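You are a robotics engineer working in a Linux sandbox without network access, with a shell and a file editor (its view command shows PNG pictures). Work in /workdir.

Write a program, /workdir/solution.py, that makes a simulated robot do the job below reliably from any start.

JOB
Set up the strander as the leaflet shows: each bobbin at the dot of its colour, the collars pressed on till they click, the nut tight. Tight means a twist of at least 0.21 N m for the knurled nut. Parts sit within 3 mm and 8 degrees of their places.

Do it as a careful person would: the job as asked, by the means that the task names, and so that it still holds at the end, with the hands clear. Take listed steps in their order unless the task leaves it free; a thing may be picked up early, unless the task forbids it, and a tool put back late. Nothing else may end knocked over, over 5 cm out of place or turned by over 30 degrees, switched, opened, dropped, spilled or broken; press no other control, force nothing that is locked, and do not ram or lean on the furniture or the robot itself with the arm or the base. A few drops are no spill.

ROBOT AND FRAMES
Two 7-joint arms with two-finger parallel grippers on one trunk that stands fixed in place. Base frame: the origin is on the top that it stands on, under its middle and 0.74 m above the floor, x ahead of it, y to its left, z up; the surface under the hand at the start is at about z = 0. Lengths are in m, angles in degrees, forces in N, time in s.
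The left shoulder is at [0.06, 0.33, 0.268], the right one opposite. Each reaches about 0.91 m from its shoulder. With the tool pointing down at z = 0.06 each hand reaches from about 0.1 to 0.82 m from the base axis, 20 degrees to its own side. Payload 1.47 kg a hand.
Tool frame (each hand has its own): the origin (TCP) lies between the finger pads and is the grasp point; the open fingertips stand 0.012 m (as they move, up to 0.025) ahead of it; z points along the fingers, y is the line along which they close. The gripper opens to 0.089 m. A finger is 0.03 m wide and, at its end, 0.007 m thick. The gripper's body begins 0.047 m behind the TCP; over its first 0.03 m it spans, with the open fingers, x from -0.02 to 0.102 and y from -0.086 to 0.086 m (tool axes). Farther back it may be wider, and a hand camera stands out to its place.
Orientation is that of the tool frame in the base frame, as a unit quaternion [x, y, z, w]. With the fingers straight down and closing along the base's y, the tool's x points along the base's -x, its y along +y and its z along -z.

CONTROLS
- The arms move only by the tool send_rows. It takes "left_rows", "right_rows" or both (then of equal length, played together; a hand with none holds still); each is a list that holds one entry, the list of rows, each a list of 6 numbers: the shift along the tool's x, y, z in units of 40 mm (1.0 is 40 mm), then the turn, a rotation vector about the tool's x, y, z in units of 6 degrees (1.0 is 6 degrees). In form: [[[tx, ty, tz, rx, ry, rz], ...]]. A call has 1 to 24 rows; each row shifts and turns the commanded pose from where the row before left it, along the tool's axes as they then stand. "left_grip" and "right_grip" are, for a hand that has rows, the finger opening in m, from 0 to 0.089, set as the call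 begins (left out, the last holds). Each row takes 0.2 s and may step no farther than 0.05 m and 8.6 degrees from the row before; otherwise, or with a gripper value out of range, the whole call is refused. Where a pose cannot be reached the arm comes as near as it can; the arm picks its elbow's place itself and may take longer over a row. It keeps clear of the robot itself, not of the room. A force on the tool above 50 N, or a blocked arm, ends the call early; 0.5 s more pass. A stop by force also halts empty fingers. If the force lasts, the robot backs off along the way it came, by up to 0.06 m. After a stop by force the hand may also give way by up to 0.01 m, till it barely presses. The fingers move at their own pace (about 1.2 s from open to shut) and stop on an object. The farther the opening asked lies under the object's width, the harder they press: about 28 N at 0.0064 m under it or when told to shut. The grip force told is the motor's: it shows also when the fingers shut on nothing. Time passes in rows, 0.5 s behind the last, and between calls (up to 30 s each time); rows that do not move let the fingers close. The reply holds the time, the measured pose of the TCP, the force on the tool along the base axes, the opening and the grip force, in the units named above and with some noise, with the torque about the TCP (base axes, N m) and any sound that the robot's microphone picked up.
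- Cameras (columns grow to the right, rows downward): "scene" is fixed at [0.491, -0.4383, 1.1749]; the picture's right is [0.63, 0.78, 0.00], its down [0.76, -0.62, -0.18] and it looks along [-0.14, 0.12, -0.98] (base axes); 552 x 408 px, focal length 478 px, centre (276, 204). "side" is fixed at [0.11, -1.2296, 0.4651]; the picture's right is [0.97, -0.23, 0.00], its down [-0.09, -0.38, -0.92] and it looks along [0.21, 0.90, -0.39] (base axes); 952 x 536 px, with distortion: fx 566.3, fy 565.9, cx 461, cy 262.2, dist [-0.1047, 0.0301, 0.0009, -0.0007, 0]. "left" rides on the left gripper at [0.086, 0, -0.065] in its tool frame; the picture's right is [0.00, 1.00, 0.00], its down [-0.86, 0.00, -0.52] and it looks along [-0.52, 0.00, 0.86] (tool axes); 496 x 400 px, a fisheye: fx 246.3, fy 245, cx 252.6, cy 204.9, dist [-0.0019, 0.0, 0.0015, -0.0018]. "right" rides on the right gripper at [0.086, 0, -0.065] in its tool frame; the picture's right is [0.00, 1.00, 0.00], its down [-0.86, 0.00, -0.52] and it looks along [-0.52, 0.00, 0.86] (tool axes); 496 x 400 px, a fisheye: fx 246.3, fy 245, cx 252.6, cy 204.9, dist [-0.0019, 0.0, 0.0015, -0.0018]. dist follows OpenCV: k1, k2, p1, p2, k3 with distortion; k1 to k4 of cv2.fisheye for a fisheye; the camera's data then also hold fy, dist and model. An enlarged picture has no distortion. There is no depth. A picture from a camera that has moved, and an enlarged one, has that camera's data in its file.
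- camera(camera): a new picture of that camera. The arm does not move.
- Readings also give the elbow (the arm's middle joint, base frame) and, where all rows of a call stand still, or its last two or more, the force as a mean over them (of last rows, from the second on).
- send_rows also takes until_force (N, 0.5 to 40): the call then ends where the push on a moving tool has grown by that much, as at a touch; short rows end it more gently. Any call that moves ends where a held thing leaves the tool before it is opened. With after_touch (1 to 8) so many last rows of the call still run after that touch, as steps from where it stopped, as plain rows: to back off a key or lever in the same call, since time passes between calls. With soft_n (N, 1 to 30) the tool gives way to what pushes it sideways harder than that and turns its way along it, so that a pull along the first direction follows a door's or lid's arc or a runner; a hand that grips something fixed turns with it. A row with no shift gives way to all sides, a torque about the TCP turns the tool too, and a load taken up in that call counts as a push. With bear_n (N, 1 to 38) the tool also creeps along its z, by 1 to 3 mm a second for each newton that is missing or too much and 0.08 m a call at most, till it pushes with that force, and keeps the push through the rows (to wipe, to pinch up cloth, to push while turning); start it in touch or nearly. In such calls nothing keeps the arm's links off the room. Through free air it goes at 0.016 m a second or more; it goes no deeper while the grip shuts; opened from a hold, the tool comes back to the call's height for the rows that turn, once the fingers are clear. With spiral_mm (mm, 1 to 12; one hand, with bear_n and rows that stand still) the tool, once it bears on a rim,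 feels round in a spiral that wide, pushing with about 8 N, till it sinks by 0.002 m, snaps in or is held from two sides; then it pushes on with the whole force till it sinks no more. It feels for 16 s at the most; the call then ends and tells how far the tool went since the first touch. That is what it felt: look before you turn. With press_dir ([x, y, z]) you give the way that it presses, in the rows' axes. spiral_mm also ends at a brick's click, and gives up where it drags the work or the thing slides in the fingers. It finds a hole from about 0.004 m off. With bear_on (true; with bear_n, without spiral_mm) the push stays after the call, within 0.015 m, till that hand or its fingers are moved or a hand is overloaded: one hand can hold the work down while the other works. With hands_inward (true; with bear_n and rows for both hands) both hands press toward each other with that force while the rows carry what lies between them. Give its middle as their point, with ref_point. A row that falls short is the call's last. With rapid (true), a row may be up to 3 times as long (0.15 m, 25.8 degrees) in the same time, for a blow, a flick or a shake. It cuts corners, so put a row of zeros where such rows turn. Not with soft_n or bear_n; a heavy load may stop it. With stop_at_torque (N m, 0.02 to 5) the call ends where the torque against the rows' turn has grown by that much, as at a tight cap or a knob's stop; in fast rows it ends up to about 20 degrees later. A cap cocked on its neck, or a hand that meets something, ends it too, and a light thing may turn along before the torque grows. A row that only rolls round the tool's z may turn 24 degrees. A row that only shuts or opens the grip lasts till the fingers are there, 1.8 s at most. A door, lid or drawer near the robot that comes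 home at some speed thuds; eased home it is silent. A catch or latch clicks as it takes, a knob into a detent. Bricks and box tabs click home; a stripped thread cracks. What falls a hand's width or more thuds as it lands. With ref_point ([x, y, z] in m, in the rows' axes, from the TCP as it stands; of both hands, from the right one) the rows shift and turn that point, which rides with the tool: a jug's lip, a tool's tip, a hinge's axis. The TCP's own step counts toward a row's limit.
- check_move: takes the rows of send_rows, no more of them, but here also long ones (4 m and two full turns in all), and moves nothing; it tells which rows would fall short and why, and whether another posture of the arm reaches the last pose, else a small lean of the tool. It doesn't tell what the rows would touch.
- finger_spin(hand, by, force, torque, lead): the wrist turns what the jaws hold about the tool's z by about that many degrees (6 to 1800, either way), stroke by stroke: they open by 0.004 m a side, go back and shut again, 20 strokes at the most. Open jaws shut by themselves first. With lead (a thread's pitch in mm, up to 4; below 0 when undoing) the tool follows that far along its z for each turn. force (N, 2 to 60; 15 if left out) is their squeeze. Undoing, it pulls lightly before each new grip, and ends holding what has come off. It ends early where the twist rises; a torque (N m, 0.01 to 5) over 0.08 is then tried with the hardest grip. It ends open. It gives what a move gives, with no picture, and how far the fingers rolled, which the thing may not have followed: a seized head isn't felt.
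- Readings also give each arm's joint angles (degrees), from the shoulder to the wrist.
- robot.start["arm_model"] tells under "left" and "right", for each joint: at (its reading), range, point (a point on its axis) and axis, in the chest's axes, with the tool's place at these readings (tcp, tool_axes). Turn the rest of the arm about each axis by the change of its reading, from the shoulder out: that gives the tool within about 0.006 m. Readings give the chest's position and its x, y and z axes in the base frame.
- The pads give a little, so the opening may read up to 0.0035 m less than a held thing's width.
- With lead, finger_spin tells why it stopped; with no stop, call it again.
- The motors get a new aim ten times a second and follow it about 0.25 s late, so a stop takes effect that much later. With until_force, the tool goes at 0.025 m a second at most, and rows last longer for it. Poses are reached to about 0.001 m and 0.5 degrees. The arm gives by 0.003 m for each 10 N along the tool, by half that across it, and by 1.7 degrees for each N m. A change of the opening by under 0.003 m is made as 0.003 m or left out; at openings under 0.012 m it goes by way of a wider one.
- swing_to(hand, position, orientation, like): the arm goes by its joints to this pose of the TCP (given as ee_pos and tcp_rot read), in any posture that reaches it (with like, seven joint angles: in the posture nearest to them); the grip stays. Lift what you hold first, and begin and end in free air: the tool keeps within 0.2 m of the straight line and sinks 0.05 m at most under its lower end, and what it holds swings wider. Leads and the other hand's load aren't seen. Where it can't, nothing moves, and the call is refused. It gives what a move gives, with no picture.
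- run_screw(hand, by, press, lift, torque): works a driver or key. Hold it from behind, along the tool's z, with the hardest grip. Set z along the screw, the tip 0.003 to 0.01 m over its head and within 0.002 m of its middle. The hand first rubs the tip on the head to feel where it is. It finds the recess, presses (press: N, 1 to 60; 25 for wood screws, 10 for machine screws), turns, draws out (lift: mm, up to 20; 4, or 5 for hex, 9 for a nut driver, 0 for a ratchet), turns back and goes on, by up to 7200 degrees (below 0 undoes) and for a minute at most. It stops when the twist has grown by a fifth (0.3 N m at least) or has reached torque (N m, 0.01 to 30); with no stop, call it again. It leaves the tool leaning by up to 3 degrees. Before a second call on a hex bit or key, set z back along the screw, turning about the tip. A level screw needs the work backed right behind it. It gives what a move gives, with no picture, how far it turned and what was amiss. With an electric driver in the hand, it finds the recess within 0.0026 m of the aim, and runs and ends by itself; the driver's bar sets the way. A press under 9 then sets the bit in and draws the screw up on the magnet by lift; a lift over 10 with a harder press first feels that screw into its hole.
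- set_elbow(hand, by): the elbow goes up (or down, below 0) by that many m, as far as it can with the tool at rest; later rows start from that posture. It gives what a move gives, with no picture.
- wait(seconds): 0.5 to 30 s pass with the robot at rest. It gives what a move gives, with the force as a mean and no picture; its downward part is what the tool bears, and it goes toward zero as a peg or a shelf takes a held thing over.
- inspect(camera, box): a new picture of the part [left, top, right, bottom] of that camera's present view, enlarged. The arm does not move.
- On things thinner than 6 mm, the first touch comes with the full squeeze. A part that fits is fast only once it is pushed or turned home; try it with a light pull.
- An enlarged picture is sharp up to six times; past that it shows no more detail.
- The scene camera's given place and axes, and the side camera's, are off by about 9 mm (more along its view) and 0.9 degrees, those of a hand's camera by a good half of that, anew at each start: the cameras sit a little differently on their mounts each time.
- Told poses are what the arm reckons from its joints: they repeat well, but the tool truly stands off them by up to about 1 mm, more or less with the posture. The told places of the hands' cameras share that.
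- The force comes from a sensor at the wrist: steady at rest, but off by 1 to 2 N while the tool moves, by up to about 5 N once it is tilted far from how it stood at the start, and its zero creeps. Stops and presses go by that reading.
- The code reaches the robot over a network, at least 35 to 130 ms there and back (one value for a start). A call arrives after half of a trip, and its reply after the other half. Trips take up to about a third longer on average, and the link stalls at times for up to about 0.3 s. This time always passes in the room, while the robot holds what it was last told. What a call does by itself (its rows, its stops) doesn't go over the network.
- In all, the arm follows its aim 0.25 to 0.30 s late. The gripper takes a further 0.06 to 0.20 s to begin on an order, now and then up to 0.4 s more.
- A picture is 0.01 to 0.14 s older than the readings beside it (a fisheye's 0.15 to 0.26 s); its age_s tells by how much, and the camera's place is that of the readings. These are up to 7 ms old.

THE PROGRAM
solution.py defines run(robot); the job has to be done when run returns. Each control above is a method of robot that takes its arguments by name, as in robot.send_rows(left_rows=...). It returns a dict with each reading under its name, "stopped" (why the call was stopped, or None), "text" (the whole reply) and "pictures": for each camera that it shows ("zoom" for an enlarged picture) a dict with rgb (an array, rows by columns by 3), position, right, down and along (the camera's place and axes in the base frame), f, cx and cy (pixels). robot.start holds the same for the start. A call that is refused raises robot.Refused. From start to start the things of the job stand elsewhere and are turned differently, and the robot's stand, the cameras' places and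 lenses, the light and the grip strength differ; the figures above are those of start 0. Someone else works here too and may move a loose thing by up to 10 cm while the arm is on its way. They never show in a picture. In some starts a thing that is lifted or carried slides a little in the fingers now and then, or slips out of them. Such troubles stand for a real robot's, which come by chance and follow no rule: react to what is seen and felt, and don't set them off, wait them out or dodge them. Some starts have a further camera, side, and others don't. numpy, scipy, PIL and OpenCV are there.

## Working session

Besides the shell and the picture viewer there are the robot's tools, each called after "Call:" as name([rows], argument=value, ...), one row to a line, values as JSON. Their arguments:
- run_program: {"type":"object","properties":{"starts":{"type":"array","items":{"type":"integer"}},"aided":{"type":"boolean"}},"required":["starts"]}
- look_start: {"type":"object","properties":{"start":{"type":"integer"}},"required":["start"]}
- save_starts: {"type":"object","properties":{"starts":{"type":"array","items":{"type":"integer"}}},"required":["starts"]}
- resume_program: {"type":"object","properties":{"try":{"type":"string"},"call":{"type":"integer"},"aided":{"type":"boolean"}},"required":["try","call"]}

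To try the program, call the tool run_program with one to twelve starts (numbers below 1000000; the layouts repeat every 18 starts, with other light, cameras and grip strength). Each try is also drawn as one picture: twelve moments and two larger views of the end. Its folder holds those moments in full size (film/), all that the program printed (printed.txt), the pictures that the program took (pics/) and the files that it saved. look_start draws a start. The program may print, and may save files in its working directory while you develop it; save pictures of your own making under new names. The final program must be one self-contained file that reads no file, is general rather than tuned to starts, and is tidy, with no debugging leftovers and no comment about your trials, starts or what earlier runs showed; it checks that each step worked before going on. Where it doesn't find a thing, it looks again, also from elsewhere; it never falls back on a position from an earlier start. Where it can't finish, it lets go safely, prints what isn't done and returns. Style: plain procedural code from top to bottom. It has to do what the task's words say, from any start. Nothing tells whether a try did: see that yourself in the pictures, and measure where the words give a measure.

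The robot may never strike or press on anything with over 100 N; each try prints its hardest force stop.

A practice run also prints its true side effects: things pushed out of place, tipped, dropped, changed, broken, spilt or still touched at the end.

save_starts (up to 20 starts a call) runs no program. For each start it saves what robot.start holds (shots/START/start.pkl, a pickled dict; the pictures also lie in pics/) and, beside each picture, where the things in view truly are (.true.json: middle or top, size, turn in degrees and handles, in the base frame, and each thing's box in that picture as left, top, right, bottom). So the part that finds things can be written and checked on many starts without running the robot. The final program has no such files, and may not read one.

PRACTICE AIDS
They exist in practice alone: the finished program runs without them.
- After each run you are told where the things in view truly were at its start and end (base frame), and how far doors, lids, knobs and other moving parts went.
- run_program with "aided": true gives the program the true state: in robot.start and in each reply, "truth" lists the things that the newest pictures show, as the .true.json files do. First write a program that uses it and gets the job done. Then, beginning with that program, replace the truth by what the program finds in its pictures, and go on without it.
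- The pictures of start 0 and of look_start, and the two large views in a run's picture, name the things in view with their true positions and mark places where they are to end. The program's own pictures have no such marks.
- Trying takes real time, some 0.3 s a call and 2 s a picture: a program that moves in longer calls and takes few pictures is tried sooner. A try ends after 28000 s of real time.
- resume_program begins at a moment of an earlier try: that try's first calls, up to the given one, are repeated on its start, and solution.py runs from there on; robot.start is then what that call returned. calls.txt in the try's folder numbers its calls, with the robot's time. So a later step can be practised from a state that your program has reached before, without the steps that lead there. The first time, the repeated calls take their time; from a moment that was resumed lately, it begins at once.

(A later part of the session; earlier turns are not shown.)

```bash
cd /workdir; cat src/c_room.py src/e_learn.py
```

```text
# ---------------------------------------------------------------- what stands on the bench

def column(centre, radius, top):
    """An upright body, as its ground plan and its height."""
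    return centre[:2] + radius * level(np.arange(0, 360, 10))[:, :2], top


def block(centre, yaw, along, across, top):
    corners = np.array([[along[i], across[j], 0] for i, j in ((0, 0), (1, 0), (1, 1), (0, 1))])
    return centre[:2] + (corners @ yawed(yaw).T)[:, :2], top


def spindle(number):
    return job.strander.centre + SPINDLE_RING * level(job.strander.yaw + 30 + 60 * number)


def part_frames(part, places=None):
    """The part's own frame, or what it would be at rows of [x, y, z, yaw]."""
    shape, places = KINDS[part.kind], np.r_[part.foot, part.yaw] if places is None else places
    axes = yawed(places[..., 3]) @ Rotation.from_euler("y", part.pitch, degrees=True).as_matrix()
    middle = places[..., :3] + UP * stature(part) / 2
    return middle - axes[..., 2] * shape.height / 2, axes


def stature(part):
    return 2 * KINDS[part.kind].radius if part.pitch == LYING else KINDS[part.kind].height


def part_bodies(part):
    shape, z = KINDS[part.kind], part.foot[2]
    if part.pitch == LYING:
        ends, sides = np.outer((shape.height / 2, shape.radius), (-1, 1))
        return [block(part.foot, part.yaw, ends, sides, z + stature(part))]
    if part.kind == "plate":
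        return [column(part.foot, shape.radius, z + 0.007), column(part.foot, 0.015, z + shape.height)]
    bodies = [column(part.foot, shape.radius, z + shape.height)]
    if part.kind == "bridge":
        ends = (-BRIDGE_HALF_LENGTH, BRIDGE_HALF_LENGTH)
        bodies.append(block(part.foot, part.yaw, ends, (-0.012, 0.012), z + shape.height))
    return bodies


def floor_at(points):
    """The height of the flat ground under these points: the disc, the strander's base or the bench."""
    local = np.abs((points - job.strander.centre) @ yawed(job.strander.yaw))[..., :2]
    return np.select([length(local) < DISC_RADIUS, (local < BASE_HALF).all(-1)], [DISC_Z, BASE_Z], 0.0)


def fixed_bodies():
    """The strander with what is on it, the leaflet, and the robot's feet."""
    centre, yaw = job.strander.centre, job.strander.yaw
    bodies = [block(centre, yaw, *np.outer(BASE_HALF, (-1, 1)), BASE_Z), column(centre, DISC_RADIUS, DISC_Z),
              column(centre, 0.012, 0.125), column(centre, 0.008, 0.163)]
    bolts = placed(grid((-0.145, 0.145), (-0.055, 0.055), [0]), (centre, yawed(yaw)))
    bodies += [column(bolt, 0.006, 0.018) for bolt in bolts]
    bodies += [column(spindle(number), 0.006, 0.105) for number in range(6)]
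    bodies += [column(centre + side * POST_OFFSET * level(yaw), 0.008, 0.207) for side in (-1, 1)]
    for part in job.seated:
        bodies += part_bodies(part)
    foot, facing, sides = job.leaflet.foot, job.leaflet.yaw, (-BOARD_WIDTH / 2, BOARD_WIDTH / 2)
    for share in np.arange(0, 1, 1 / 16):
        bodies.append(block(foot, facing, (share * BOARD_RUN - 0.003, BOARD_FOOT), sides, (share + 1 / 16) * BOARD_RISE))
    for shoulder in job.shoulder.values():
        bodies += [column(shoulder, 0.066, 0.015), column(shoulder, 0.052, 0.33)]
    return bodies + [column(np.zeros(3), 0.052, 0.06), block(np.zeros(3), 0, (-0.12, 0.05), (-0.03, 0.03), 0.12),
                     column(np.array([-0.04, 0]), 0.03, 2.0)]


def hide(seen, view, points, bodies, margin=0.004):
    """Clear in the mask of a flattened view what these bodies cover."""
    corner, step, z = points[0, 0, :2], points[0, 1, 0] - points[0, 0, 0], points[0, 0, 2]
    covered = np.zeros(seen.shape, np.uint8)
    for plan, top in bodies:
        if top > z:
            stretch = (view.position[2] - z) / max(view.position[2] - top, 0.02)
            plan = np.r_[plan, view.position[:2] + (plan - view.position[:2]) * stretch]
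        elif top < z - 0.012:
            continue
        cv2.fillConvexPoly(covered, cv2.convexHull(np.int32((plan - corner) / step + 0.5)), 1)
    seen &= cv2.dilate(covered, np.uint8(ring(0, margin, step))) == 0


# ---------------------------------------------------------------- finding things

def strander_in(view):
    """(score, centre, yaw) of the best match for a grey disc between two blue wings."""
    step = 0.004
    image, points, seen = flatten(view, (0.4, 0.0), 0.03, 0.6, step)
    tints = tint(image)
    grey = zone_mean(likeness(tints, "grey", 1.5) * seen, ring(0, 0.115, step))
    blue = likeness(tints, "base", 2) * seen
    beyond = ring(0.125, 0.18, step)
    offsets = grid(*[(np.arange(len(beyond)) - len(beyond) // 2) * step] * 2)[:, ::-1]
    best = (0.0, None, None)
    for yaw in range(0, 180, 4):
        wings = (np.abs(offsets @ yawed(yaw)[:2, :2]) < (0.16, 0.07)).all(1).reshape(beyond.shape) & beyond
        score = grey * zone_mean(blue, wings)
        if score.max() > best[0]:
            best = (float(score.max()), points.reshape(-1, 3)[score.argmax()] * (1, 1, 0), yaw)
    return best


def dot_places(centre, yaw):
    return centre + DOT_RING * level(yaw + 30 + 60 * np.arange(6)) + DISC_Z * UP


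def dots_in(view):
    """The dots that this view shows, as (number, pixel, colour)."""
    around = np.arange(0, 360, 10)
    one_dot = np.concatenate([circle(radius, 0, around) for radius in (0.0102, 0.0114)])
    disc = np.concatenate([circle(0.0105, DISC_Z, around[::2], place * (1, 1, 0)) for place in dot_places(0, 0)]
                          + [circle(DISC_RADIUS, DISC_Z, around)])
    start = np.r_[job.strander.centre, job.strander.yaw]
    rough, _ = fit_outline(view, disc, upright_frames, start, (0.008, 0.008, 0.004, 2))
    dots = []
    for number, place in enumerate(dot_places(rough[:3], rough[3])):
        fine, share = fit_outline(view, one_dot, upright_frames, np.r_[place, 0], (0.001, 0.001, 0.0005, 0))
        image, _, seen = flatten(view, fine, fine[2], 0.005, 0.001)
        if share > 0.9 and seen.all():
            dots.append((number, project(view, fine[:3]), np.median(image.reshape(-1, 3), 0)))
    return dots


def find_leaflet(views):
    """Fit the leaning board, which stands along one side of the strander, to the paper; tell if it fits."""
    def on_board(sideways, upward):
        return np.array([(share * BOARD_RUN, y, share * BOARD_RISE + 0.003) for y, share in grid(sideways, upward)])

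    edge = BOARD_WIDTH / 2
    across, rising = np.linspace(-edge + 0.01, edge - 0.01, 14), np.linspace(0.03, 0.9, 7)
    inside = np.r_[on_board(across, [0.02, 0.06]), on_board([-edge + 0.005, edge - 0.005], rising),
                   on_board(across[1::3], rising[1:])]
    outside = np.r_[on_board([-edge - 0.008, edge + 0.008], rising), grid([-0.008, -0.02], across, [0])]
    points = np.r_[inside, outside]
    weights = np.r_[np.ones(len(inside)), np.full(len(outside), -1.5)]
    papers = [likeness(tint(view.image), "paper") for view in views]

    def score(guesses, progress):
        places = placed(points, (guesses * (1, 1, 0), yawed(guesses[:, 2])))
        total = 0.0
        for view, paper in zip(views, papers):
            pixels = project(view, places)
            found = sample(cv2.GaussianBlur(paper, (0, 0), 4 - 3 * progress), pixels)
            total = total + ((found - 0.25) * in_sight(view, places, pixels)) @ weights
        return total

    sides = job.strander.yaw + np.array([90, -90])
    guesses = [best_guess(score, np.r_[(job.strander.centre + 0.2 * level(side))[:2], side], (0.04, 0.04, 8))
               for side in sides]
    scores = score(np.array(guesses), 1.0)
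    x, y, yaw = guesses[scores.argmax()]
    job.leaflet = SimpleNamespace(foot=np.array([x, y, 0.0]), yaw=yaw)
    job.wall_yaw = sides[scores.argmax()]
    return scores.max() > 8


def note_bench(view):
    """Add the bare wood in this view to the map of the bench."""
    image, points, seen = flatten(view, (0.4, 0.0), 0.0, 1.0, 0.01)
    wood = np.uint8(seen & (likeness(tint(image), "wood", 1.3) > 0.4))
    job.bench_points = points
    job.bench = job.bench | cv2.morphologyEx(wood, cv2.MORPH_OPEN, np.ones((3, 3), np.uint8))


def on_bench(points):
    """Which points lie over the bench and clear of its edges."""
    whole = cv2.morphologyEx(job.bench, cv2.MORPH_CLOSE, np.uint8(ring(0, 0.05, 0.01)))
    cells = np.clip(np.int32((points - job.bench_points[0, 0]) / 0.01 + 0.5), 0, len(whole) - 1)
    return cv2.erode(whole, np.uint8(ring(0, 0.02, 0.01)))[cells[..., 1], cells[..., 0]] > 0


def wall_body():
    """The wall stands behind the leaflet, where the bench ends."""
    centre, backward = job.strander.centre, level(job.wall_yaw)
    plan, _ = block(job.leaflet.foot, job.leaflet.yaw, (0, BOARD_FOOT), (-BOARD_WIDTH / 2, BOARD_WIDTH / 2), 0)
    behind = ((plan - centre[:2]) @ backward[:2]).max()
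    bench = (job.bench_points[job.bench > 0] - centre) @ backward
    while np.count_nonzero(np.abs(bench - behind - 0.015) < 0.005) > 12:
        behind += 0.005
    return block(centre, job.wall_yaw, (behind, 2.0), (-2.0, 2.0), 2.0)


def new_part(kind, foot, yaw=0.0, colour=None, pitch=UPRIGHT):
    """A part: foot is the point under its middle, and the top of a lying one points along its yaw."""
    return SimpleNamespace(kind=kind, colour=colour, foot=np.array(foot, float), yaw=float(yaw), pitch=pitch,
                           place=None, setbacks=0)


def name_of(part):
    return f"{part.colour} {part.kind}" if part.colour else part.kind


def is_round(part):
    return KINDS[part.kind].symmetry == 24


def same_place(part, another):
    return part.kind == another.kind and apart(part.foot, another.foot) < 1.8 * KINDS[part.kind].radius


def peaks(score, points, least, spacing):
    """The points where the score is highest in its surroundings, the best first."""
    score = score.copy()
    while score.max() > least:
        point = points.reshape(-1, 3)[score.argmax()]
        score[apart(points, point) < spacing] = 0
        yield point


def parts_in(view, centre, half):
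    """The upright loose parts in a square of the bench, and a test for whether a part would show."""
    step, bodies, found = 0.0015, fixed_bodies(), []
    layers = {}
    for z in (0.05, 0.018):
        image, points, seen = flatten(view, centre, z, half, step)
        hide(seen, view, points, bodies)
        seen &= apart(points, view.position) < 1.25 * (view.position[2] - z)
        layers[z] = (tint(image), points, seen)

    tints, points, seen = layers[0.05]
    core = zone_mean(np.clip((115 - lightness(tints)) / 30, 0, 1) * seen, ring(0, 0.011, step))
    for colour in BOBBIN_COLOURS:
        face = zone_mean(likeness(tints, colour, 1.3) * seen, ring(0.0155, 0.0215, step))
        found += [new_part("bobbin", point * (1, 1, 0), colour=colour) for point in peaks(face * core, points, 0.55, 0.05)]

    tints, points, seen = layers[0.018]
    free = seen.copy()
    hide(free, view, points, [body for part in found for body in part_bodies(part)], 0.002)
    yellow = free & (likeness(tints, "bridge", 1.3) > 0.3)
    light = np.log(lightness(tints) + 10)
    boss = ring(0.014, 0.02, step)
    hole = zone_mean(light, boss) - zone_mean(light, ring(0, 0.01, step))
    for point in peaks(zone_mean(yellow, boss) ** 2 * np.tanh(hole / 0.2), points, 0.5, 0.16):
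        bar = points[yellow & (np.abs(apart(points, point) - 0.06) < 0.03)] - point
        along = level(2 * bearing(bar)).sum(0)
        if length(along) * step ** 2 > 0.0012:
            found.append(new_part("bridge", point * (1, 1, 0), bearing(along) / 2))
    for point in peaks(zone_mean(likeness(tints, "plate", 1.3) * free, ring(0.017, 0.042, step)), points, 0.45, 0.09):
        found.append(new_part("plate", (point + (point - view.position) * 0.013 / view.position[2]) * (1, 1, 0)))
    hide(free, view, points, [body for part in found for body in part_bodies(part)], 0.002)
    wood = zone_mean(likeness(tints, "wood", 2), ring(0.018, 0.026, step))
    for kind, colour, slack, contrast in (("collar", "collar", 1.3, 0.3), ("nut", "nut", 1.0, 0.4), ("die", "grey", 1.3, 1.0)):
        face = ring(0.0065, KINDS[kind].radius - 0.0015, step)
        hole = zone_mean(light, face) - zone_mean(light, ring(0, 0.003, step))
        score = zone_mean(likeness(tints, colour, slack) * free, face)
        score *= np.tanh(hole / contrast) * np.clip(wood / 0.35, 0, 1)
        found += [new_part(kind, point * (1, 1, 0)) for point in peaks(score, points, 0.4, 0.022)]

    def would_show(part):
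        _, points, seen = layers[0.05 if part.kind == "bobbin" else 0.018]
        plan = np.concatenate([plan for plan, _ in part_bodies(part)])
        cells = np.int32((plan - points[0, 0, :2]) / step + 0.5)
        shown = seen if part.kind == "bobbin" else free
        return (cells >= 0).all() and (cells < len(seen)).all() and shown[cells[:, 1], cells[:, 0]].all()

    return found, would_show


def fit_part(view, part, spread):
    """[x, y, z, yaw] of an upright part near where it is expected, and the share of its edges that shows."""
    yaw = part.yaw
    if part.kind == "plate":
        image, points, _ = flatten(view, part.foot, part.foot[2] + 0.006, 0.042, 0.001)
        eyelets = (np.abs(apart(points, part.foot) - EYELET_RING) < 0.005) * np.maximum(tint(image)[..., 2] - 110, 0)
        yaw = bearing((eyelets[..., None] * level(6 * bearing(points - part.foot))).sum((0, 1))) / 6
    edges = outline(part.kind, bearing(view.position - part.foot) - yaw)
    spread = (*spread, {"plate": 2, "bridge": 1}.get(part.kind, 0))
    return fit_outline(view, edges, upright_frames, np.r_[part.foot, yaw], spread)


def fit_pose(view, part, spread):
    """A round part moved to fit the picture, in its own pose, and how sharply its edges show there."""
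    origin, axes = part_frames(part)
    edges = whole_outline(part.kind, (view.position - origin) @ axes)
    spread = (spread, spread, 0, 5000 * spread * (part.pitch == LYING))
    fit, _ = fit_outline(view, edges, lambda places: part_frames(part, places), np.r_[part.foot, part.yaw], spread, 0.02)
    narrow, wide = (steps_across(view, edges, part_frames(part, fit[None]), 1, reach) for reach in (1, 4))
    return np.tanh(np.maximum(narrow - wide / 4, 0) / 5).mean(), new_part(part.kind, fit[:3], fit[3], part.colour, part.pitch)


def pose_in(view, part):
    """How sure it is, and how a round part stands or lies near where it is thought to be."""
    radius, step = KINDS[part.kind].radius, 0.001
    image, points, _ = flatten(view, part.foot, part.foot[2] + radius, radius + 0.018, step)
    odd = zone_mean(oddness(image, np.ones(image.shape[:2], bool), 255), ring(0, 1.2 * radius, step))
    odd[apart(points, part.foot) > 0.009] = -1
    middle = np.r_[points[odd >= odd.max() - 0.02].mean(0)[:2], part.foot[2]]
    poses = [(0, UPRIGHT)] + [(yaw, LYING) for yaw in range(0, 180, 30)]
    if part.kind == "nut":
        poses += [(yaw + 180, pitch or UPSIDE_DOWN) for yaw, pitch in poses]
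    rough = [fit_pose(view, new_part(part.kind, foot, yaw, part.colour, pitch), 0.002)
             for foot in (part.foot, middle) for yaw, pitch in poses]
    return max((fit_pose(view, guess, 0.0006) for _, guess in rough), key=lambda fit: fit[0])


def strays_in(view, centre, wanted):
    """Patches of a part's colour that nothing known explains, on the bench or on the strander, the likeliest first."""
    radius, step, scores, places = KINDS[wanted.kind].radius, 0.002, [], []
    colour, patch = wanted.colour or {"die": "grey"}.get(wanted.kind, wanted.kind), ring(0, radius, step)
    bodies = fixed_bodies() + [body for part in job.loose for body in part_bodies(part)]
    for floor in (0.0, BASE_Z, DISC_Z):
        image, points, seen = flatten(view, centre, floor + radius, 0.22, step)
        hide(seen, view, points, [body for body in bodies if floor < body[1] < 1], 0.003)
        seen &= (floor_at(points) == floor) & (on_bench(points) | (floor > 0))
        odd = oddness(image, seen, 3 * len(patch))
        tinged = zone_mean(odd * likeness(tint(image), colour, 2), patch)
        scores.append(zone_mean(odd, patch) * np.clip(tinged / 0.2, 0, 1 + tinged))
        places.append(points - radius * UP)
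    return [new_part(wanted.kind, foot, 0, wanted.colour, LYING)
            for foot in peaks(np.array(scores), np.array(places), 0.45, 2.5 * radius)]
# ---------------------------------------------------------------- getting to know the bench

def get_bearings():
    """Find the strander, the leaflet and the wall roughly, turning the hands in place if need be."""
    cameras, pictures = ("scene", *HANDS), job.robot.start["pictures"]
    job.gain = {camera: balance(camera, pictures[camera]) for camera in cameras}
    views = [as_view(camera, pictures[camera]) for camera in cameras]
    for hand in HANDS:
        job.aim[hand] = position, axes = tool(hand)
        job.lens[hand] = lens = as_view(hand, pictures[hand])
        lens.on_tool = (axes.T @ (lens.told[0] - position), axes.T @ lens.told[1])
    for twist in (90, 0, -90, None):
        score, centre, yaw = max(map(strander_in, views), key=lambda match: match[0])
        job.strander = SimpleNamespace(centre=centre, yaw=yaw, shift={})
        if score > 0.17 and find_leaflet(views):
            break
        if twist is None:
            raise Setback("the strander and its leaflet are not in sight")
        for hand in HANDS:
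            start = stance_of(job.aim[hand])
            azimuth = bearing(start[:3] - job.shoulder[hand])
            twists = np.linspace(wrap(start[3] - azimuth), twist, 12)
            glide(hand, np.array([[*start[:3], azimuth + step, 0] for step in twists]))
        views += [take_picture(camera) for camera in cameras]
    for view in views:
        note_bench(view)
    job.wall = wall_body()
    job.overviews = views


def calibrate(hand):
    """Look at the dots from several sides: that tells where they are and how the camera sits on the hand."""
    strander, sightings, first = job.strander, [], not job.strander.shift
    azimuth = bearing(strander.centre - job.shoulder[hand])

    def misses(guess):
        places = dot_places(np.r_[guess[:2], 0], guess[2])
        seen = [(project(mounted(view, guess[3:]), places[number]) - pixel) * length(places[number] - view.position)
                / view.focal[0] / 0.0003 for view, number, pixel, _ in sightings]
        return np.r_[np.ravel(seen), (guess - expected) / leeway]

    for twist, distance, slant, sideways in CALIBRATION_VIEWS:
        maps = height_maps(hand)
        stances = look_stances(strander.centre + DISC_Z * UP, distance, slant)
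        stances[:, :3] += sideways * level(stances[:, 3] + 90)
        twists = wrap(stances[:, 3] - azimuth)
        costs = look_costs(hand, stances, maps) + np.abs(twists - twist) / 20
        try:
            go_to_best(hand, stances, costs, 0, maps)
        except Setback:
            continue
        if not sightings:
            job.overviews.append(take_picture(hand))
            if first:
                _, strander.centre, yaw = strander_in(job.overviews[-1])
                strander.yaw += wrap(yaw - strander.yaw, 180)
            expected = np.r_[strander.centre[:2], strander.yaw, np.zeros(6)]
            leeway = np.r_[(0.02, 0.02, 5) if first else (0.001, 0.001, 0.2), [0.005] * 3, [0.01] * 3]
        view = close_up(hand, strander.centre + DISC_Z * UP, 0.075 if sightings else 0.14)
        sightings += [(view, *dot) for dot in dots_in(view)]
        guess = least_squares(misses, expected, loss="soft_l1", x_scale=leeway).x
        job.mount[hand] = guess[3:]
        if first:
            strander.centre, strander.yaw = np.r_[guess[:2], 0], guess[2]
        strander.shift[hand] = np.r_[guess[:2], 0] - strander.centre
    if len(sightings) < 6:
        raise Setback(f"the {hand} camera does not make out the dots")
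    job.dots += [(number, colour) for _, number, _, colour in sightings]


def spindles_by_colour():
    """The number of the spindle beside each colour's dot."""
    misses = np.zeros((6, 6))
    for number, colour in job.dots:
        misses[:, number] += length((tint([COLOURS[name] for name in BOBBIN_COLOURS]) - tint(colour)) * (1, 1, 0.1))
    counts = np.bincount([number for number, _ in job.dots], minlength=6)
    if np.count_nonzero(counts) < 5:
        raise Setback("the dots' colours cannot be made out")
    return dict(zip(BOBBIN_COLOURS, linear_sum_assignment(misses / np.maximum(counts, 1))[1]))


def note_parts(view, centre):
    """Bring the list of loose parts up to date, most exactly round a point of the bench."""
    note_bench(view)
    found, would_show = parts_in(view, centre, 0.33)
    toppled = [part for part in job.loose if part.pitch]
    found = [part for part in found if not any(same_place(part, lying) for lying in toppled)]
    for part in found:
        if apart(part.foot, centre) < 0.1:
            fit, _ = fit_part(view, part, (0.002, 0.002, 0))
            part.foot, part.yaw = fit[:3], fit[3]
    job.loose = found + [part for part in job.loose if part.pitch or not (
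        would_show(part) or any(same_place(part, new) for new in found))]


def like(part):
    """The loose parts of the same kind and colour."""
    return [listed for listed in job.loose if name_of(listed) == name_of(part)]


def strike_off(part):
    job.loose = [listed for listed in job.loose if listed is not part]


def take_stock():
    """Go over the first pictures again, now that the hand cameras are calibrated."""
    views = [mounted(view, job.mount[view.camera]) for view in job.overviews if view.camera in HANDS]
    find_leaflet(job.overviews)
    for view in views:
        note_parts(view, view.position + 0.15 * view.axes[:, 2])
    job.wall = wall_body()


def hover(point, hands, distance, heading=None, slant=15):
    """Aim the camera of the hand that can do it best down at a point; tell which hand."""
    options = []
    for hand in hands:
        maps = height_maps(hand)
        stances = np.r_[look_stances(point, distance, slant), look_stances(point, distance + 0.08, slant)]
        costs = look_costs(hand, stances, maps, heading) + (hand in job.parked) + np.repeat([0, 1], len(stances) // 2)
        options.append((costs.min(), hand, stances, costs, maps))
    _, hand, stances, costs, maps = min(options, key=lambda option: option[0])
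    park(other(hand))
    unwind(hand)
    go_to_best(hand, stances, costs, 0, maps)
    return hand


def look_at(point, hands, distance, heading=None):
    view = take_picture(hover(point, hands, distance, heading))
    note_parts(view, point)
    return view


def examine(part):
    """List how a round part stands or lies, looking from as many sides as it takes; None if that stays unclear."""
    middle, radius = part.foot + KINDS[part.kind].radius * UP, KINDS[part.kind].radius + 0.022
    for turn in (0, 75, 135, 210):
        hand = hover(middle, HANDS, 0.22, part.yaw + turn, 30)
        sureness, seen = pose_in(close_up(hand, middle, radius), part)
        if sureness > 0.55:
            job.loose = [listed for listed in job.loose if not same_place(listed, seen)] + [seen]
            return seen
        if sureness < 0.25:
            break
    return None


def search(wanted, point):
    """Look round a point of the bench for a part and, if no further one stands there, for one that has fallen over."""
    known = len(like(wanted))
    view = look_at(point, HANDS, 0.34, 137 * wanted.setbacks if wanted.setbacks else None)
    strays = strays_in(view, point, wanted) if is_round(wanted) and len(like(wanted)) <= known else []
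    for stray in strays[:3]:
        if examine(stray):
            return


def lookouts():
    """Points from which to search the bench, those near the strander first."""
    centre, backward = job.strander.centre, yawed(job.wall_yaw)
    points = centre + grid([-0.4, -0.15, 0.12], [-0.8, -0.52, -0.25, 0, 0.25, 0.52, 0.8], [0]) @ backward.T
    points = points[points[:, 0] > -0.05]
    return points[np.argsort(np.abs(apart(points, centre) - 0.25))]
```

```bash
cd /workdir; cat src/d_plan.py; cat dev/dbg.sh dev/hooks.py dev/res.sh
```

```text
# ---------------------------------------------------------------- room for the hands

def other(hand):
    return HANDS[1 - HANDS.index(hand)]


def raised(stances, rise):
    return stances + (0, 0, rise, 0, 0)


def fingertip(opening):
    """How far the fingertips stand ahead of the TCP."""
    return np.sqrt(0.056 ** 2 - (opening / 2 - 0.009) ** 2) - 0.031


def hand_points(opening):
    """Points that fill the fingers, their links, the gripper's body and its camera, in the tool frame."""
    tip, half = fingertip(opening), opening / 2
    boxes = [((-0.015, 0.015), (half, half + 0.007), (tip - 0.012, tip)),
             ((-0.015, 0.015), (half, half + 0.013), (tip - 0.04, tip - 0.012)),
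             ((-0.012, 0.012), (half, half + 0.017), (tip - 0.055, tip - 0.04)),
             ((-0.008, 0.008), (half, 0.052 + 0.39 * opening), (-0.1, -0.028 - 0.3 * opening)),
             ((-0.022, 0.03), (0, 0.051), (-0.08, -0.046)), ((-0.037, 0.037), (0, 0.051), (-0.15, -0.08)),
             ((-0.057, -0.033), (0, 0.017), (-0.118, -0.082)), ((0.037, 0.075), (0, 0.006), (-0.125, -0.088)),
             ((0.075, 0.105), (0, 0.014), (-0.098, -0.064))]
    points = np.concatenate([grid(*[np.linspace(low, high, int((high - low) / 0.014) + 2) for low, high in box])
                             for box in boxes])
    return np.r_[points, points * (1, -1, 1)]


def part_points(kind):
    """Points on a part's two ends, in its own frame."""
    points = grid([0.5, 1], np.arange(0, 360, 20))
    points = KINDS[kind].radius * points[:, :1] * level(points[:, 1])
    if kind == "bridge":
        points = np.r_[points, grid(np.linspace(-1, 1, 21) * BRIDGE_HALF_LENGTH, [-0.012, 0.012], [0])]
    return np.r_[points, points + KINDS[kind].height * UP]


def arm_shape(hand, stances):
    """The arm with its elbow up: how far it spans, how its wrist is bent and twisted, and points round its links.

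    The elbow's motor stands out to the arm's own side, and may swing farther out where the arm is drawn in.
    """
    position, axes = frame_of(stances)
    shoulder, pointing = job.shoulder[hand], axes[..., 2]
    flange = position - TOOL_LENGTH * pointing
    forearm = flange - shoulder
    for _ in range(2):
        wrist = flange - WRIST_OFFSET * square_to(pointing, forearm)
        span = length(wrist - shoulder)[..., None]
        outward, along = (wrist - shoulder) / span, (UPPER_ARM ** 2 + span ** 2 - FOREARM ** 2) / (2 * span)
        upward = square_to(outward, UP)
        elbow = shoulder + along * outward + np.sqrt(np.maximum(UPPER_ARM ** 2 - along ** 2, 0)) * upward
        hinge = np.cross(upward, outward)
        forearm = wrist - elbow + FOREARM_KINK * np.cross(hinge, wrist - elbow)
    bent = np.cross(forearm, pointing) / length(forearm)[..., None]
    centres = np.stack([elbow, (elbow + wrist) / 2, wrist, flange, flange + 0.07 * pointing], -2)
    points = centres[..., None, :] + 0.045 * np.r_[level(np.arange(0, 360, 45)), [-UP]]
    ahead = ((elbow - shoulder) * np.cross(hinge, UP)).sum(-1, keepdims=True)
    motor = elbow + np.sign(shoulder[1]) * hinge * np.interp(ahead, (0.05, 0.15), (0.115, 0.07))
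    off_wall = (job.wall[0][0] - motor[..., :2]) @ level(job.wall_yaw)[:2] - MOTOR_RADIUS
    return SimpleNamespace(
        span=span[..., 0], elbow=elbow, off_wall=off_wall, points=points.reshape(*span.shape[:-1], 45, 3),
        bend=(bent * hinge).sum(-1) + 0.3 * length(np.cross(bent, hinge)), lean=stances[..., 4],
        twist=wrap(stances[..., 3] - bearing(flange - shoulder)))


def arm_room(arm):
    """How far the arm is from its limits, a straight wrist and the wall: under 0 it won't do, over 1 it is at ease."""
    shortest = np.interp(np.abs(arm.lean), (10, 40), SHORTEST_SPANS)
    return np.min([(arm.span - shortest) / 0.05, (LONGEST_SPAN - arm.span) / 0.03,
                   (arm.bend - LEAST_BEND) / 0.2, arm.off_wall / 0.02], axis=0)


def cells_of(points):
    return np.int32(np.round(points[..., :2] / MAP_STEP)) + MAP_CELLS // 2


def height_maps(hand, without=None):
    """The tops of all that this hand could hit, with things widened by each of the margins."""
    bodies = fixed_bodies() + [job.wall, column(job.shoulder[other(hand)], PARKED_RADIUS, 2.0)]
    bodies += [body for part in job.loose if part is not without for body in part_bodies(part)]
    maps = []
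    for margin in MARGINS:
        heights = np.zeros((MAP_CELLS, MAP_CELLS), np.float32)
        for plan, top in sorted(bodies, key=lambda body: body[1]):
            cv2.fillConvexPoly(heights, cells_of(plan), float(top))
            cv2.polylines(heights, [cells_of(plan)], True, float(top), round(2 * margin / MAP_STEP))
        maps.append(heights)
    return maps


def overlap(heights, points):
    """How far the deepest of these points lies under the map."""
    cells = np.clip(cells_of(points), 0, MAP_CELLS - 1)
    return (heights[cells[..., 1], cells[..., 0]] - points[..., 2]).max(-1)


def stance_costs(hand, stances, prices, opening, rise, maps):
    """These prices plus how awkward each stance is, with a way straight up from it; infinite where it won't do."""
    costs = prices + np.zeros(len(stances))
    for snagged, place in job.snags:
        costs += 3 * (snagged == hand) * (apart(stances, place) < 0.06)
    for height in (0, rise):
        hopeful = np.flatnonzero(np.isfinite(costs))
        arm = arm_shape(hand, raised(stances[hopeful], height))
        room, twisted = arm_room(arm), np.abs(arm.twist) / WIDEST_TWIST
        costs[hopeful] += 0.3 * twisted ** 4 + 1.5 * np.clip(1 - room, 0, 1) ** 2
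        costs[hopeful[(room < 0) | (twisted > 1) | (overlap(maps[-1], arm.points) > 0)]] = np.inf
    tight = np.flatnonzero(np.isfinite(costs))
    points = placed(hand_points(opening), frame_of(stances[tight]))
    for heights, price in zip(maps[::-1], (0.7, 3.0, np.inf)):
        touching = overlap(heights, points) > -0.001
        tight, points = tight[touching], points[touching]
        costs[tight] += price
    return costs


def route(hand, start, goal, load, maps):
    """The lowest clear way round the arm's base between two stances, in finer steps if it is narrow; or None."""
    shoulder, points = job.shoulder[hand], np.r_[load, hand_points(jaws(hand))]
    ends = np.array([[bearing(end[:3] - shoulder), apart(end, shoulder), end[2],
                      wrap(end[3] - bearing(end[:3] - shoulder)), end[4]] for end in (start, goal)])
    wrist = job.readings[f"{hand}_joint angles"][6] * np.sign(shoulder[1])
    ends[0, 3] = wrist + wrap(ends[0, 3] - wrist)
    swing, stretch, _, twist, tilt = ends[1] - ends[0]
    for (heights, pace), straighten in itertools.product(zip(maps[::-1], (1, 0.4, 0.3)), (0, 1)):
        ways = []
        for bulge in BULGES:
            distance = np.hypot(np.radians(swing) * ends[:, 1].max(), abs(stretch) + 3 * abs(bulge))
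            angle = np.hypot(swing + twist, abs(tilt) + 3 * straighten * np.abs(ends[:, 4]).max())
            count = int(max(distance / 0.022, angle / 7) / pace) + 2
            azimuth, radius, z, twists, lean = np.linspace(*ends, count).T
            midway = np.sin(np.linspace(0, np.pi, count))
            radius, lean = radius + bulge * midway, lean * (1 - straighten * midway)
            way = np.column_stack([shoulder[:2] + radius[:, None] * level(azimuth)[:, :2], z, azimuth + twists, lean])
            body = placed(points, frame_of(way))
            z = z + np.maximum(np.maximum(overlap(heights, body) + 0.012, CARRY_Z - body[..., 2].min(1)), 0)
            z = np.minimum(np.maximum.accumulate(z), np.maximum.accumulate(z[::-1])[::-1])
            way[:, 2] = np.maximum(z, np.maximum(np.r_[z[1:], 0], np.r_[0, z[:-1]]))
            way = np.r_[[start], way, [goal]]
            arm, carried = arm_shape(hand, way), placed(load, frame_of(way))
            grazing = np.minimum(SHOULDER_RADIUS - apart(carried, shoulder), carried[..., 2] - SHOULDER_Z)
            trouble = np.c_[-0.04 * arm_room(arm), overlap(heights, arm.points), grazing.max(1, initial=-1)]
            allowed = np.where(trouble[0] > 0, trouble[0] + 0.015, 0.002)
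            if (trouble <= allowed).all() and radius.min() > 0.08 and z.max() < 0.55:
                ways.append((way[:, 2].sum() + np.count_nonzero(trouble > 0), way[1:]))
        if ways:
            return min(ways, key=lambda way: way[0])[1]
    return None


# ---------------------------------------------------------------- moving

def call(control, **arguments):
    reply = getattr(job.robot, control)(**arguments)
    job.readings.update(reply)
    return reply


def tool(hand):
    """The tool's frame as the arm reads it."""
    return np.array(job.readings[f"{hand}_ee_pos"]), Rotation.from_quat(job.readings[f"{hand}_tcp_rot"]).as_matrix()


def jaws(hand):
    return job.readings[f"{hand}_grip_width"]


def force_on(hand):
    return np.array(job.readings[f"{hand}_ft_force"])


def rows_along(start, stances, stride, sweep=8):
    """The rows that lead from a frame through these stances."""
    (position, axes), rows = start, []
    for goal, goal_axes in zip(*frame_of(np.array(stances))):
        turn = Rotation.from_matrix(axes.T @ goal_axes).as_rotvec(degrees=True)
        count = int(max(length(goal - position) / stride, length(turn) / sweep)) + 1
        for _ in range(count):
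            rows.append(np.r_[axes.T @ (goal - position) / count / 0.04, turn / count / 6].tolist())
            axes = axes @ Rotation.from_rotvec(turn / count, degrees=True).as_matrix()
        position = goal
    return rows


def send(hand, rows, **options):
    return call("send_rows", **{f"{hand}_rows": [rows]}, **options)


def move(hand, stances, stride=0.04, **options):
    """Take the hand through these stances; tell why it stopped short, if it did. A blocked arm goes back a little."""
    rows, way = rows_along(job.aim[hand], stances, stride), np.r_[[stance_of(job.aim[hand])], stances]
    for first in range(0, len(rows), 24):
        stopped = send(hand, rows[first:first + 24], **options)["stopped"]
        if stopped and "blocked" in stopped:
            job.snags.append((hand, way[-1]))
            passed = way[length(way[:-1, :3] - tool(hand)[0]).argmin()::-1]
            send(hand, rows_along(tool(hand), passed, 0.02, 4)[:4])
        if stopped:
            job.aim[hand] = tool(hand)
            return stopped
    job.aim[hand] = frame_of(stances[-1])
    return None


def glide(hand, stances, within=0.002):
    """Move through free air, and make up for what the arm misses at the end."""
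    position, axes = frame_of(stances[-1])
    for _ in range(4):
        stopped = move(hand, stances)
        if stopped:
            raise Setback(f"the {hand} hand was {stopped}")
        miss = max(length(tool(hand)[0] - position), 0.05 * np.abs(tool(hand)[1] - axes).max())
        if miss < within:
            return
        job.aim[hand], stances = tool(hand), stances[-1:]
    if miss > 0.005:
        raise Setback(f"the {hand} hand falls short")


def lift(hand, z):
    """Raise the hand straight up to this height."""
    stance = stance_of(job.aim[hand])
    stance[2] = max(stance[2], z)
    glide(hand, [stance])


def set_jaws(hand, opening):
    send(hand, [STILL], **{f"{hand}_grip": float(opening)})


def in_reach(hand, stances):
    marks = np.unique(np.linspace(0, len(stances) - 2, 20).astype(int))
    rows = rows_along(job.aim[hand], [*stances[marks], stances[-1]], 1.0, 180)
    return "fall short" not in job.robot.check_move(**{f"{hand}_rows": [rows]})["text"]


def elbow_strays(hand, by):
    return length(arm_shape(hand, stance_of(tool(hand))).elbow - job.readings[f"{hand}_elbow"]) > by


def follow(hand, way):
    """Go up, across and down, keeping the elbow up; by short stretches near the wall or where a lean draws it down."""
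    if way[0, 2] > job.aim[hand][0][2] + 0.005:
        glide(hand, way[:1])
    steps = 20 if np.abs(way[:, 4]).max() < 25 and arm_shape(hand, way).off_wall.min() > 0.08 else 3
    for stretch in np.array_split(way[:-1], len(way) // steps + 1):
        glide(hand, stretch, 0.005)
        if elbow_strays(hand, 0.04):
            call("set_elbow", hand=hand, by=0.15)
        if job.readings[f"{hand}_elbow"][2] < arm_shape(hand, stretch[-1]).elbow[2] - 0.1:
            raise Setback(f"the {hand} elbow hangs too low")
    glide(hand, way[-1:])


def go_to_best(hand, stances, costs, rise, maps, load=np.zeros((0, 3))):
    """Travel to a place straight above the cheapest of these stances that the arm can get to; tell which."""
    for choice in np.argsort(costs)[:min(np.isfinite(costs).sum(), 12)]:
        way = route(hand, stance_of(job.aim[hand]), raised(stances[choice], rise), load, maps)
        if way is not None and in_reach(hand, np.r_[way, [stances[choice]]]):
            job.parked.discard(hand)
            follow(hand, way)
            return choice
    job.snags.append((hand, stances[costs.argmin()]))
    raise Setback(f"the {hand} hand finds no way")


def resting_stances(hand, azimuth, radii, maps):
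    """Upright stances high over the bench and their costs, least at this bearing from the shoulder and the first radius."""
    shoulder = job.shoulder[hand]
    azimuths, radius = grid(np.arange(-45, 166, 5) * np.sign(shoulder[1]), radii).T
    stances = np.column_stack([shoulder[:2] + radius[:, None] * level(azimuths)[:, :2],
                               np.full(len(radius), PARK_Z), azimuths, np.zeros(len(radius))])
    prices = np.abs(azimuths - azimuth) / 10 + 2 * np.abs(radius - radii[0])
    return stances, stance_costs(hand, stances, prices, jaws(hand), 0, maps)


def unwind(hand):
    """Bring a shoulder or wrist that has turned over back, best where the upper arm is upright and the tool stays put."""
    joints, shoulder = job.readings[f"{hand}_joint angles"], job.shoulder[hand]
    if abs(joints[2]) < 95 and joints[5] > 0:
        return
    maps = height_maps(hand)
    stances, costs = resting_stances(hand, bearing(job.aim[hand][0] - shoulder), [UPRIGHT_ARM_REACH], maps)
    try:
        stance = stances[go_to_best(hand, stances, costs, 0, maps)]
    except Setback:
        stance = stances[costs.argmin()]
        lift(hand, PARK_Z)
    call("swing_to", hand=hand, position=stance[:3].tolist(),
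         orientation=Rotation.from_matrix(frame_of(stance)[1]).as_quat().tolist(),
         like=[-stance[3] * np.sign(shoulder[1]), 0, 0, 95, 0, 85, 0])
    job.aim[hand] = tool(hand)


def park(hand):
    """Swing the arm out to its own side."""
    if hand not in job.parked:
        unwind(hand)
        maps = height_maps(hand)
        outward = 95 * np.sign(job.shoulder[hand][1])
        go_to_best(hand, *resting_stances(hand, outward, [0.42, 0.32, 0.59], maps), 0, maps)
        job.parked.add(hand)


def take_picture(camera):
    call("wait", seconds=0.5)
    return as_view(camera, call("camera", camera=camera)["pictures"][camera])


def close_up(hand, point, radius):
    """An enlarged picture of what lies within this radius of a point."""
    call("wait", seconds=0.5)
    position, axes = tool(hand)
    lens = job.lens[hand]
    lens.told = (position + axes @ lens.on_tool[0], axes @ lens.on_tool[1])
    pixel = project(mounted(lens, job.mount[hand]), point)
    size = np.array(lens.image.shape[1::-1])
    half = int(np.clip(lens.focal[0] * radius / length(point - lens.position), 41, size.min() // 2))
    middle = np.clip(np.round(pixel), half, size - half)
    box = [int(edge) for edge in (*middle - half, *middle + half)]
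    return as_view(hand, call("inspect", camera=hand, box=box)["pictures"]["zoom"])


def look_stances(point, distance, slant=15):
    """Stances that have a point at this distance from the camera, so many degrees off the tool's axis."""
    heading, lean = grid(np.arange(0, 360, 15), [-20, -10, 0, 10, 20, 35, 50]).T
    sight = CAMERA_AT + distance * np.array([-np.sin(np.radians(slant)), 0, np.cos(np.radians(slant))])
    return np.column_stack([point - tool_axes(heading, lean) @ sight, heading, lean])


def look_costs(hand, stances, maps, heading=None):
    heading = stance_of(job.aim[hand])[3] if heading is None else heading
    prices = ((stances[:, 4] - 3) / 15) ** 2 + np.abs(wrap(stances[:, 3] - heading)) / 100
    return stance_costs(hand, stances, prices, jaws(hand), 0, maps)
#!/bin/bash
cd /workdir && dev/build.sh solution.py src/*.py dev/hooks.py && wc -l solution.py


# ================================================================ practice hooks (never in the final file)
import pickle as _pk, time as _tm, traceback as _tb
_L = {'views': [], 'truth': {}}
_t0 = _tm.time()
def _say(*a):
    with open('trace.txt', 'a') as f: print('%6.1f' % job.readings.get('time_s', 0), *a, file=f)
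np.set_printoptions(precision=4, suppress=True, linewidth=200)
_call = call
def call(control, **k):
    r = _call(control, **k)
    if 'pictures' in r and r['pictures']:
        cam = k.get('camera')
        _L['views'].append(dict(camera=cam, picture=list(r['pictures'].values())[0], truth=r.get('truth'), mount=dict(job.mount), gain=job.gain,
            tool=tool(cam) if cam in HANDS else None, jaws=jaws(cam) if cam in HANDS else None, by=[f.name for f in _tb.extract_stack()[-6:-1]],
            state=_pk.dumps({n: getattr(job, n, None) for n in ('strander', 'leaflet', 'wall_yaw', 'seated', 'loose')})))
        _say('  picture', len(_L['views']) - 1, control, cam)
    elif control != 'wait':
        h = k.get('hand') or ('left' if 'left_rows' in k else 'right')
        extra = [l[:150] for l in r['text'].split('\n') if l and not l.startswith(('left_', 'right_', 'chest', 'time_s', 'right joints', 'left joints', 'truth', 'hardest', 'stops so'))]
        _say('  ', control[:5], h[0], len(k[h + '_rows'][0]) if h + '_rows' in k else '', {a: (np.round(b, 3).tolist()) for a, b in k.items() if 'rows' not in a and a != 'hand'} or '', stance_of(tool(h)), 'F', r[h + '_ft_force'], 'w', jaws(h),
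             'J', np.round(r[h + '_joint angles']).astype(int).tolist(), extra or '')
    return r
_in_reach = in_reach
def in_reach(hand, stances):
    ok = _in_reach(hand, stances)
    if not ok:
        marks = np.unique(np.linspace(0, len(stances) - 2, 20).astype(int))
        rows = rows_along(job.aim[hand], [*stances[marks], stances[-1]], 1.0, 180)
        t = job.robot.check_move(**{f"{hand}_rows": [rows]})["text"]
        _say('NOT IN REACH', hand, stances[-1], len(rows), t[t.find('(row'):][:90].replace('\n', ' '))
    return ok
def _trace(name, show=lambda a, r: ''):
    f = globals().get(name)
    if f is None: return
    def g(*a, **k):
        try:
            r = f(*a, **k)
        except Setback as e:
            _say('SETBACK in', name, e); raise
        _say(name, show(a, r))
        return r
    globals()[name] = g
_trace('calibrate', lambda a, r: (a[0], job.strander.centre, job.strander.yaw, job.strander.shift[a[0]], job.mount[a[0]][:3] * 1000, np.degrees(job.mount[a[0]][3:]), len(job.dots)))
_trace('dots_in', lambda a, r: [d[0] for d in r])
_trace('fit_pose', lambda a, r: '%.2f' % r[0]) if 0 else 0
_trace('park', lambda a, r: a[0])
_trace('look_at', lambda a, r: (a[0], len(job.loose)))
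_trace('plan', lambda a, r: (name_of(r[0]), r[0].foot, r[1], 'cost %.1f' % r[2].min(), grips_for(r[0])[0][r[2].argmin()][3:], 'to', r[3].foot))
_trace('measure', lambda a, r: (name_of(a[1]), None if r is None else ((r[:3] - a[1].foot) * 1000).round(1), None if r is None else round(r[3], 1), _L.get('fit', [0, 0])[1]))
def _true_held():
    h = job.held; p, ax = tool(h.hand); own = ax @ tool_axes(h.grip[3], h.grip[4]).T
    mid = p - own @ h.grip[:3] + own[:, 2] * KINDS[h.part.kind].height / 2
    T = [t for t in (_L['views'][-1]['truth'] or []) if h.part.kind in t['name'] and length(t['centre'] - mid) < 0.03]
    return [('true-believed (tool)', (((t['centre'] - mid) @ ax) * 1000).round(1), t['tilt']) for t in T]
_trace('check_grip', lambda a, r: (name_of(job.held.part), (_L['fit'][0] * ([1000] * (len(_L['fit'][0]) - 2) + [1, 1])).round(1), _L['fit'][1], _true_held()))
_trace('press_home')
_trace('tighten')
_trace('slide_out')
import os as _os
_mount, _n = mount, [0]
def mount(seat):
    _n[0] += 1
    _pk.dump({k: v for k, v in vars(job).items() if k not in ('robot', 'overviews', 'readings', 'mishaps')} | {'t': job.readings['time_s']}, open('state%02d.pkl' % _n[0], 'wb'))
    _say('---- state', _n[0], name_of(seat))
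    return _mount(seat)
_prepare = prepare
def prepare():
    if job.readings['time_s'] < 1:
        return _prepare()
    vars(job).update(_pk.load(open('/workdir/dev/resume.pkl', 'rb')))

_trace('lower', lambda a, r: '%.1f mm' % (r * 1000))
_trace('mount', lambda a, r: '==== DONE ' + name_of(a[0]))
_trace('take', lambda a, r: (name_of(a[1]), job.held.grip))
_trace('recover')
def _truth_of(part):
    return [(t['name'][:12], np.round(t['centre'], 3).tolist(), t['tilt']) for t in (_L['views'][-1]['truth'] or []) if part.kind in t['name'] and apart(t['centre'], part.foot) < 0.03]
_trace('plan_righting', lambda a, r: (name_of(r[0]), r[0].foot, r[0].pitch, round(r[0].yaw), r[1], 'cost %.1f' % r[2].min(), grips_for(r[0])[0][r[2].argmin()][3:], 'to', r[3] and (r[3].foot, r[3].pitch, r[3].yaw)))
_trace('pose_in', lambda a, r: (name_of(a[1]), 'sure %.2f' % r[0], r[1].foot, r[1].pitch, round(r[1].yaw), 'TRUE', _truth_of(a[1])))
_trace('strays_in', lambda a, r: (name_of(a[2]), [s.foot.round(3).tolist() for s in r]))
_trace('is_seated', lambda a, r: (name_of(a[1]), r))
_trace('set_down', lambda a, r: (name_of(a[0]), a[0].pitch))
_trace('find', lambda a, r: (name_of(r), r.foot, r.pitch))
_fit_pose = fit_pose
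def fit_pose(*a):
    r = _fit_pose(*a); _L['fit'] = (None, round(float(r[0]), 2)); return r
_fit = fit_outline
def fit_outline(view, edges, frames_for, start, spread, pull=0.0):
    r = _fit(view, edges, frames_for, start, spread, pull)
    _L['fit'] = (r[0], round(r[1], 2))
    if _L['views'] and view.fisheye is None:
        _L['views'][-1]['overlay'] = project(view, placed(edges[:, 0], frames_for(r[0][None])))[0]
        _L['views'][-1]['held'] = _pk.dumps(job.held)
    return r
_run = run
def run(robot):
    if robot.start['time_s'] > 1:
        robot.start.update(_pk.load(open('/workdir/shots/0/start.pkl', 'rb')) | {k: v for k, v in robot.start.items()})
    try:
        _run(robot)
    except Exception:
        print(_tb.format_exc()[-1500:])
    finally:
        _pk.dump(_L, open('log.pkl', 'wb'))
        print('real %.0f s, robot %.0f s' % (_tm.time() - _t0, job.readings.get('time_s', 0)))
#!/bin/bash
# res.sh RUN N : prepare resume from state N; prints try and call
d=$(ls -d /workdir/runs/$1*); cp $d/state$(printf %02d $2).pkl /workdir/dev/resume.pkl
python3 - $d <<'PY'
import pickle,sys
t=pickle.load(open('/workdir/dev/resume.pkl','rb'))['t']
L=[l.split() for l in open(sys.argv[1]+'/calls.txt') if l[0].isdigit()]
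c=[l for l in L if abs(float(l[1])-t)<0.051 and l[3]!='check_move']
print(sys.argv[1].split('/')[-1],t,c)
PY
```

```bash
cd /workdir; cat dev/ed.py; cat dev/build.sh; awk 'length>120 {print FILENAME": "FNR": "$0}' src/*.py; python3 -m pyflakes --version 2>&1 | head -1; python3 -m pycodestyle --version 2>&1 | head -1
```

```text
def sub(f, a, b):
    f = '/workdir/src/' + f
    s = open(f).read()
    assert s.count(a) == 1, (f, a[:60], s.count(a))
    open(f, 'w').write(s.replace(a, b))
def redef(f, name, new):
    """replace a whole top-level function"""
    import re
    f = '/workdir/src/' + f
    s = open(f).read()
    m = re.search(r'^def %s\(.*?(?=\n\n\n|\n*\Z)' % name, s, re.S | re.M)
    assert m, name
    s = s[:m.start()] + new.strip('\n') + s[m.end():]
    open(f, 'w').write(s.replace('\n\n\n\n\n\n', '\n\n\n'))
#!/bin/bash
# usage: build.sh out file... ; joins with two blank lines
out=$1; shift
python3 - "$out" "$@" <<'PY'
import sys
open(sys.argv[1],'w').write('\n\n\n'.join(open(f).read().strip('\n') for f in sys.argv[2:])+'\n')
compile(open(sys.argv[1]).read(),sys.argv[1],'exec')
PY
src/b_see.py: 128:     return np.stack([points, np.broadcast_to((points[-1] - points[0]) / length(points[-1] - points[0]), points.shape)], 1)
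src/c_room.py: 62:         bodies.append(block(foot, facing, (share * BOARD_RUN - 0.003, BOARD_FOOT), sides, (share + 1 / 16) * BOARD_RISE))
src/c_room.py: 224:         found += [new_part("bobbin", point * (1, 1, 0), colour=colour) for point in peaks(face * core, points, 0.55, 0.05)]
src/c_room.py: 242:     for kind, colour, slack, contrast in (("collar", "collar", 1.3, 0.3), ("nut", "nut", 1.0, 0.4), ("die", "grey", 1.3, 1.0)):
src/c_room.py: 276:     fit, _ = fit_outline(view, edges, lambda places: part_frames(part, places), np.r_[part.foot, part.yaw], spread, 0.02)
src/c_room.py: 278:     return np.tanh(np.maximum(narrow - wide / 4, 0) / 5).mean(), new_part(part.kind, fit[:3], fit[3], part.colour, part.pitch)
src/d_plan.py: 271:     """Upright stances high over the bench and their costs, least at this bearing from the shoulder and the first radius."""
src/d_plan.py: 281:     """Bring a shoulder or wrist that has turned over back, best where the upper arm is upright and the tool stays put."""
src/f_work.py: 122:             putting = {hand: grip_costs(hand, goal, 4 * apart(goal.foot, part.foot), maps[hand], grips) for hand in HANDS}
src/f_work.py: 162:     return close_up(hand, frame[0] + frame[1][:, 2] * shape.height * 0.7, 0.07 if kind == "bridge" else shape.radius + 0.014)
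src/f_work.py: 374:         clicked = "snap" in bear_down(hand, push, rows_along(job.aim[hand], [stance_of((eased, axes))], 0.01) + [STILL] * 2)
src/f_work.py: 407:     """Bring a part to its seat, by way of other spots if need be, unless it is there already; tell which hand saw it."""
src/f_work.py: 452:         spots.append((grip_costs(hand, spot, job.random.random() + 4 * apart(spot.foot, part.foot), maps, grip[None])[0], spot))
python3.13: No module named pyflakes
python3.13: No module named pycodestyle
```

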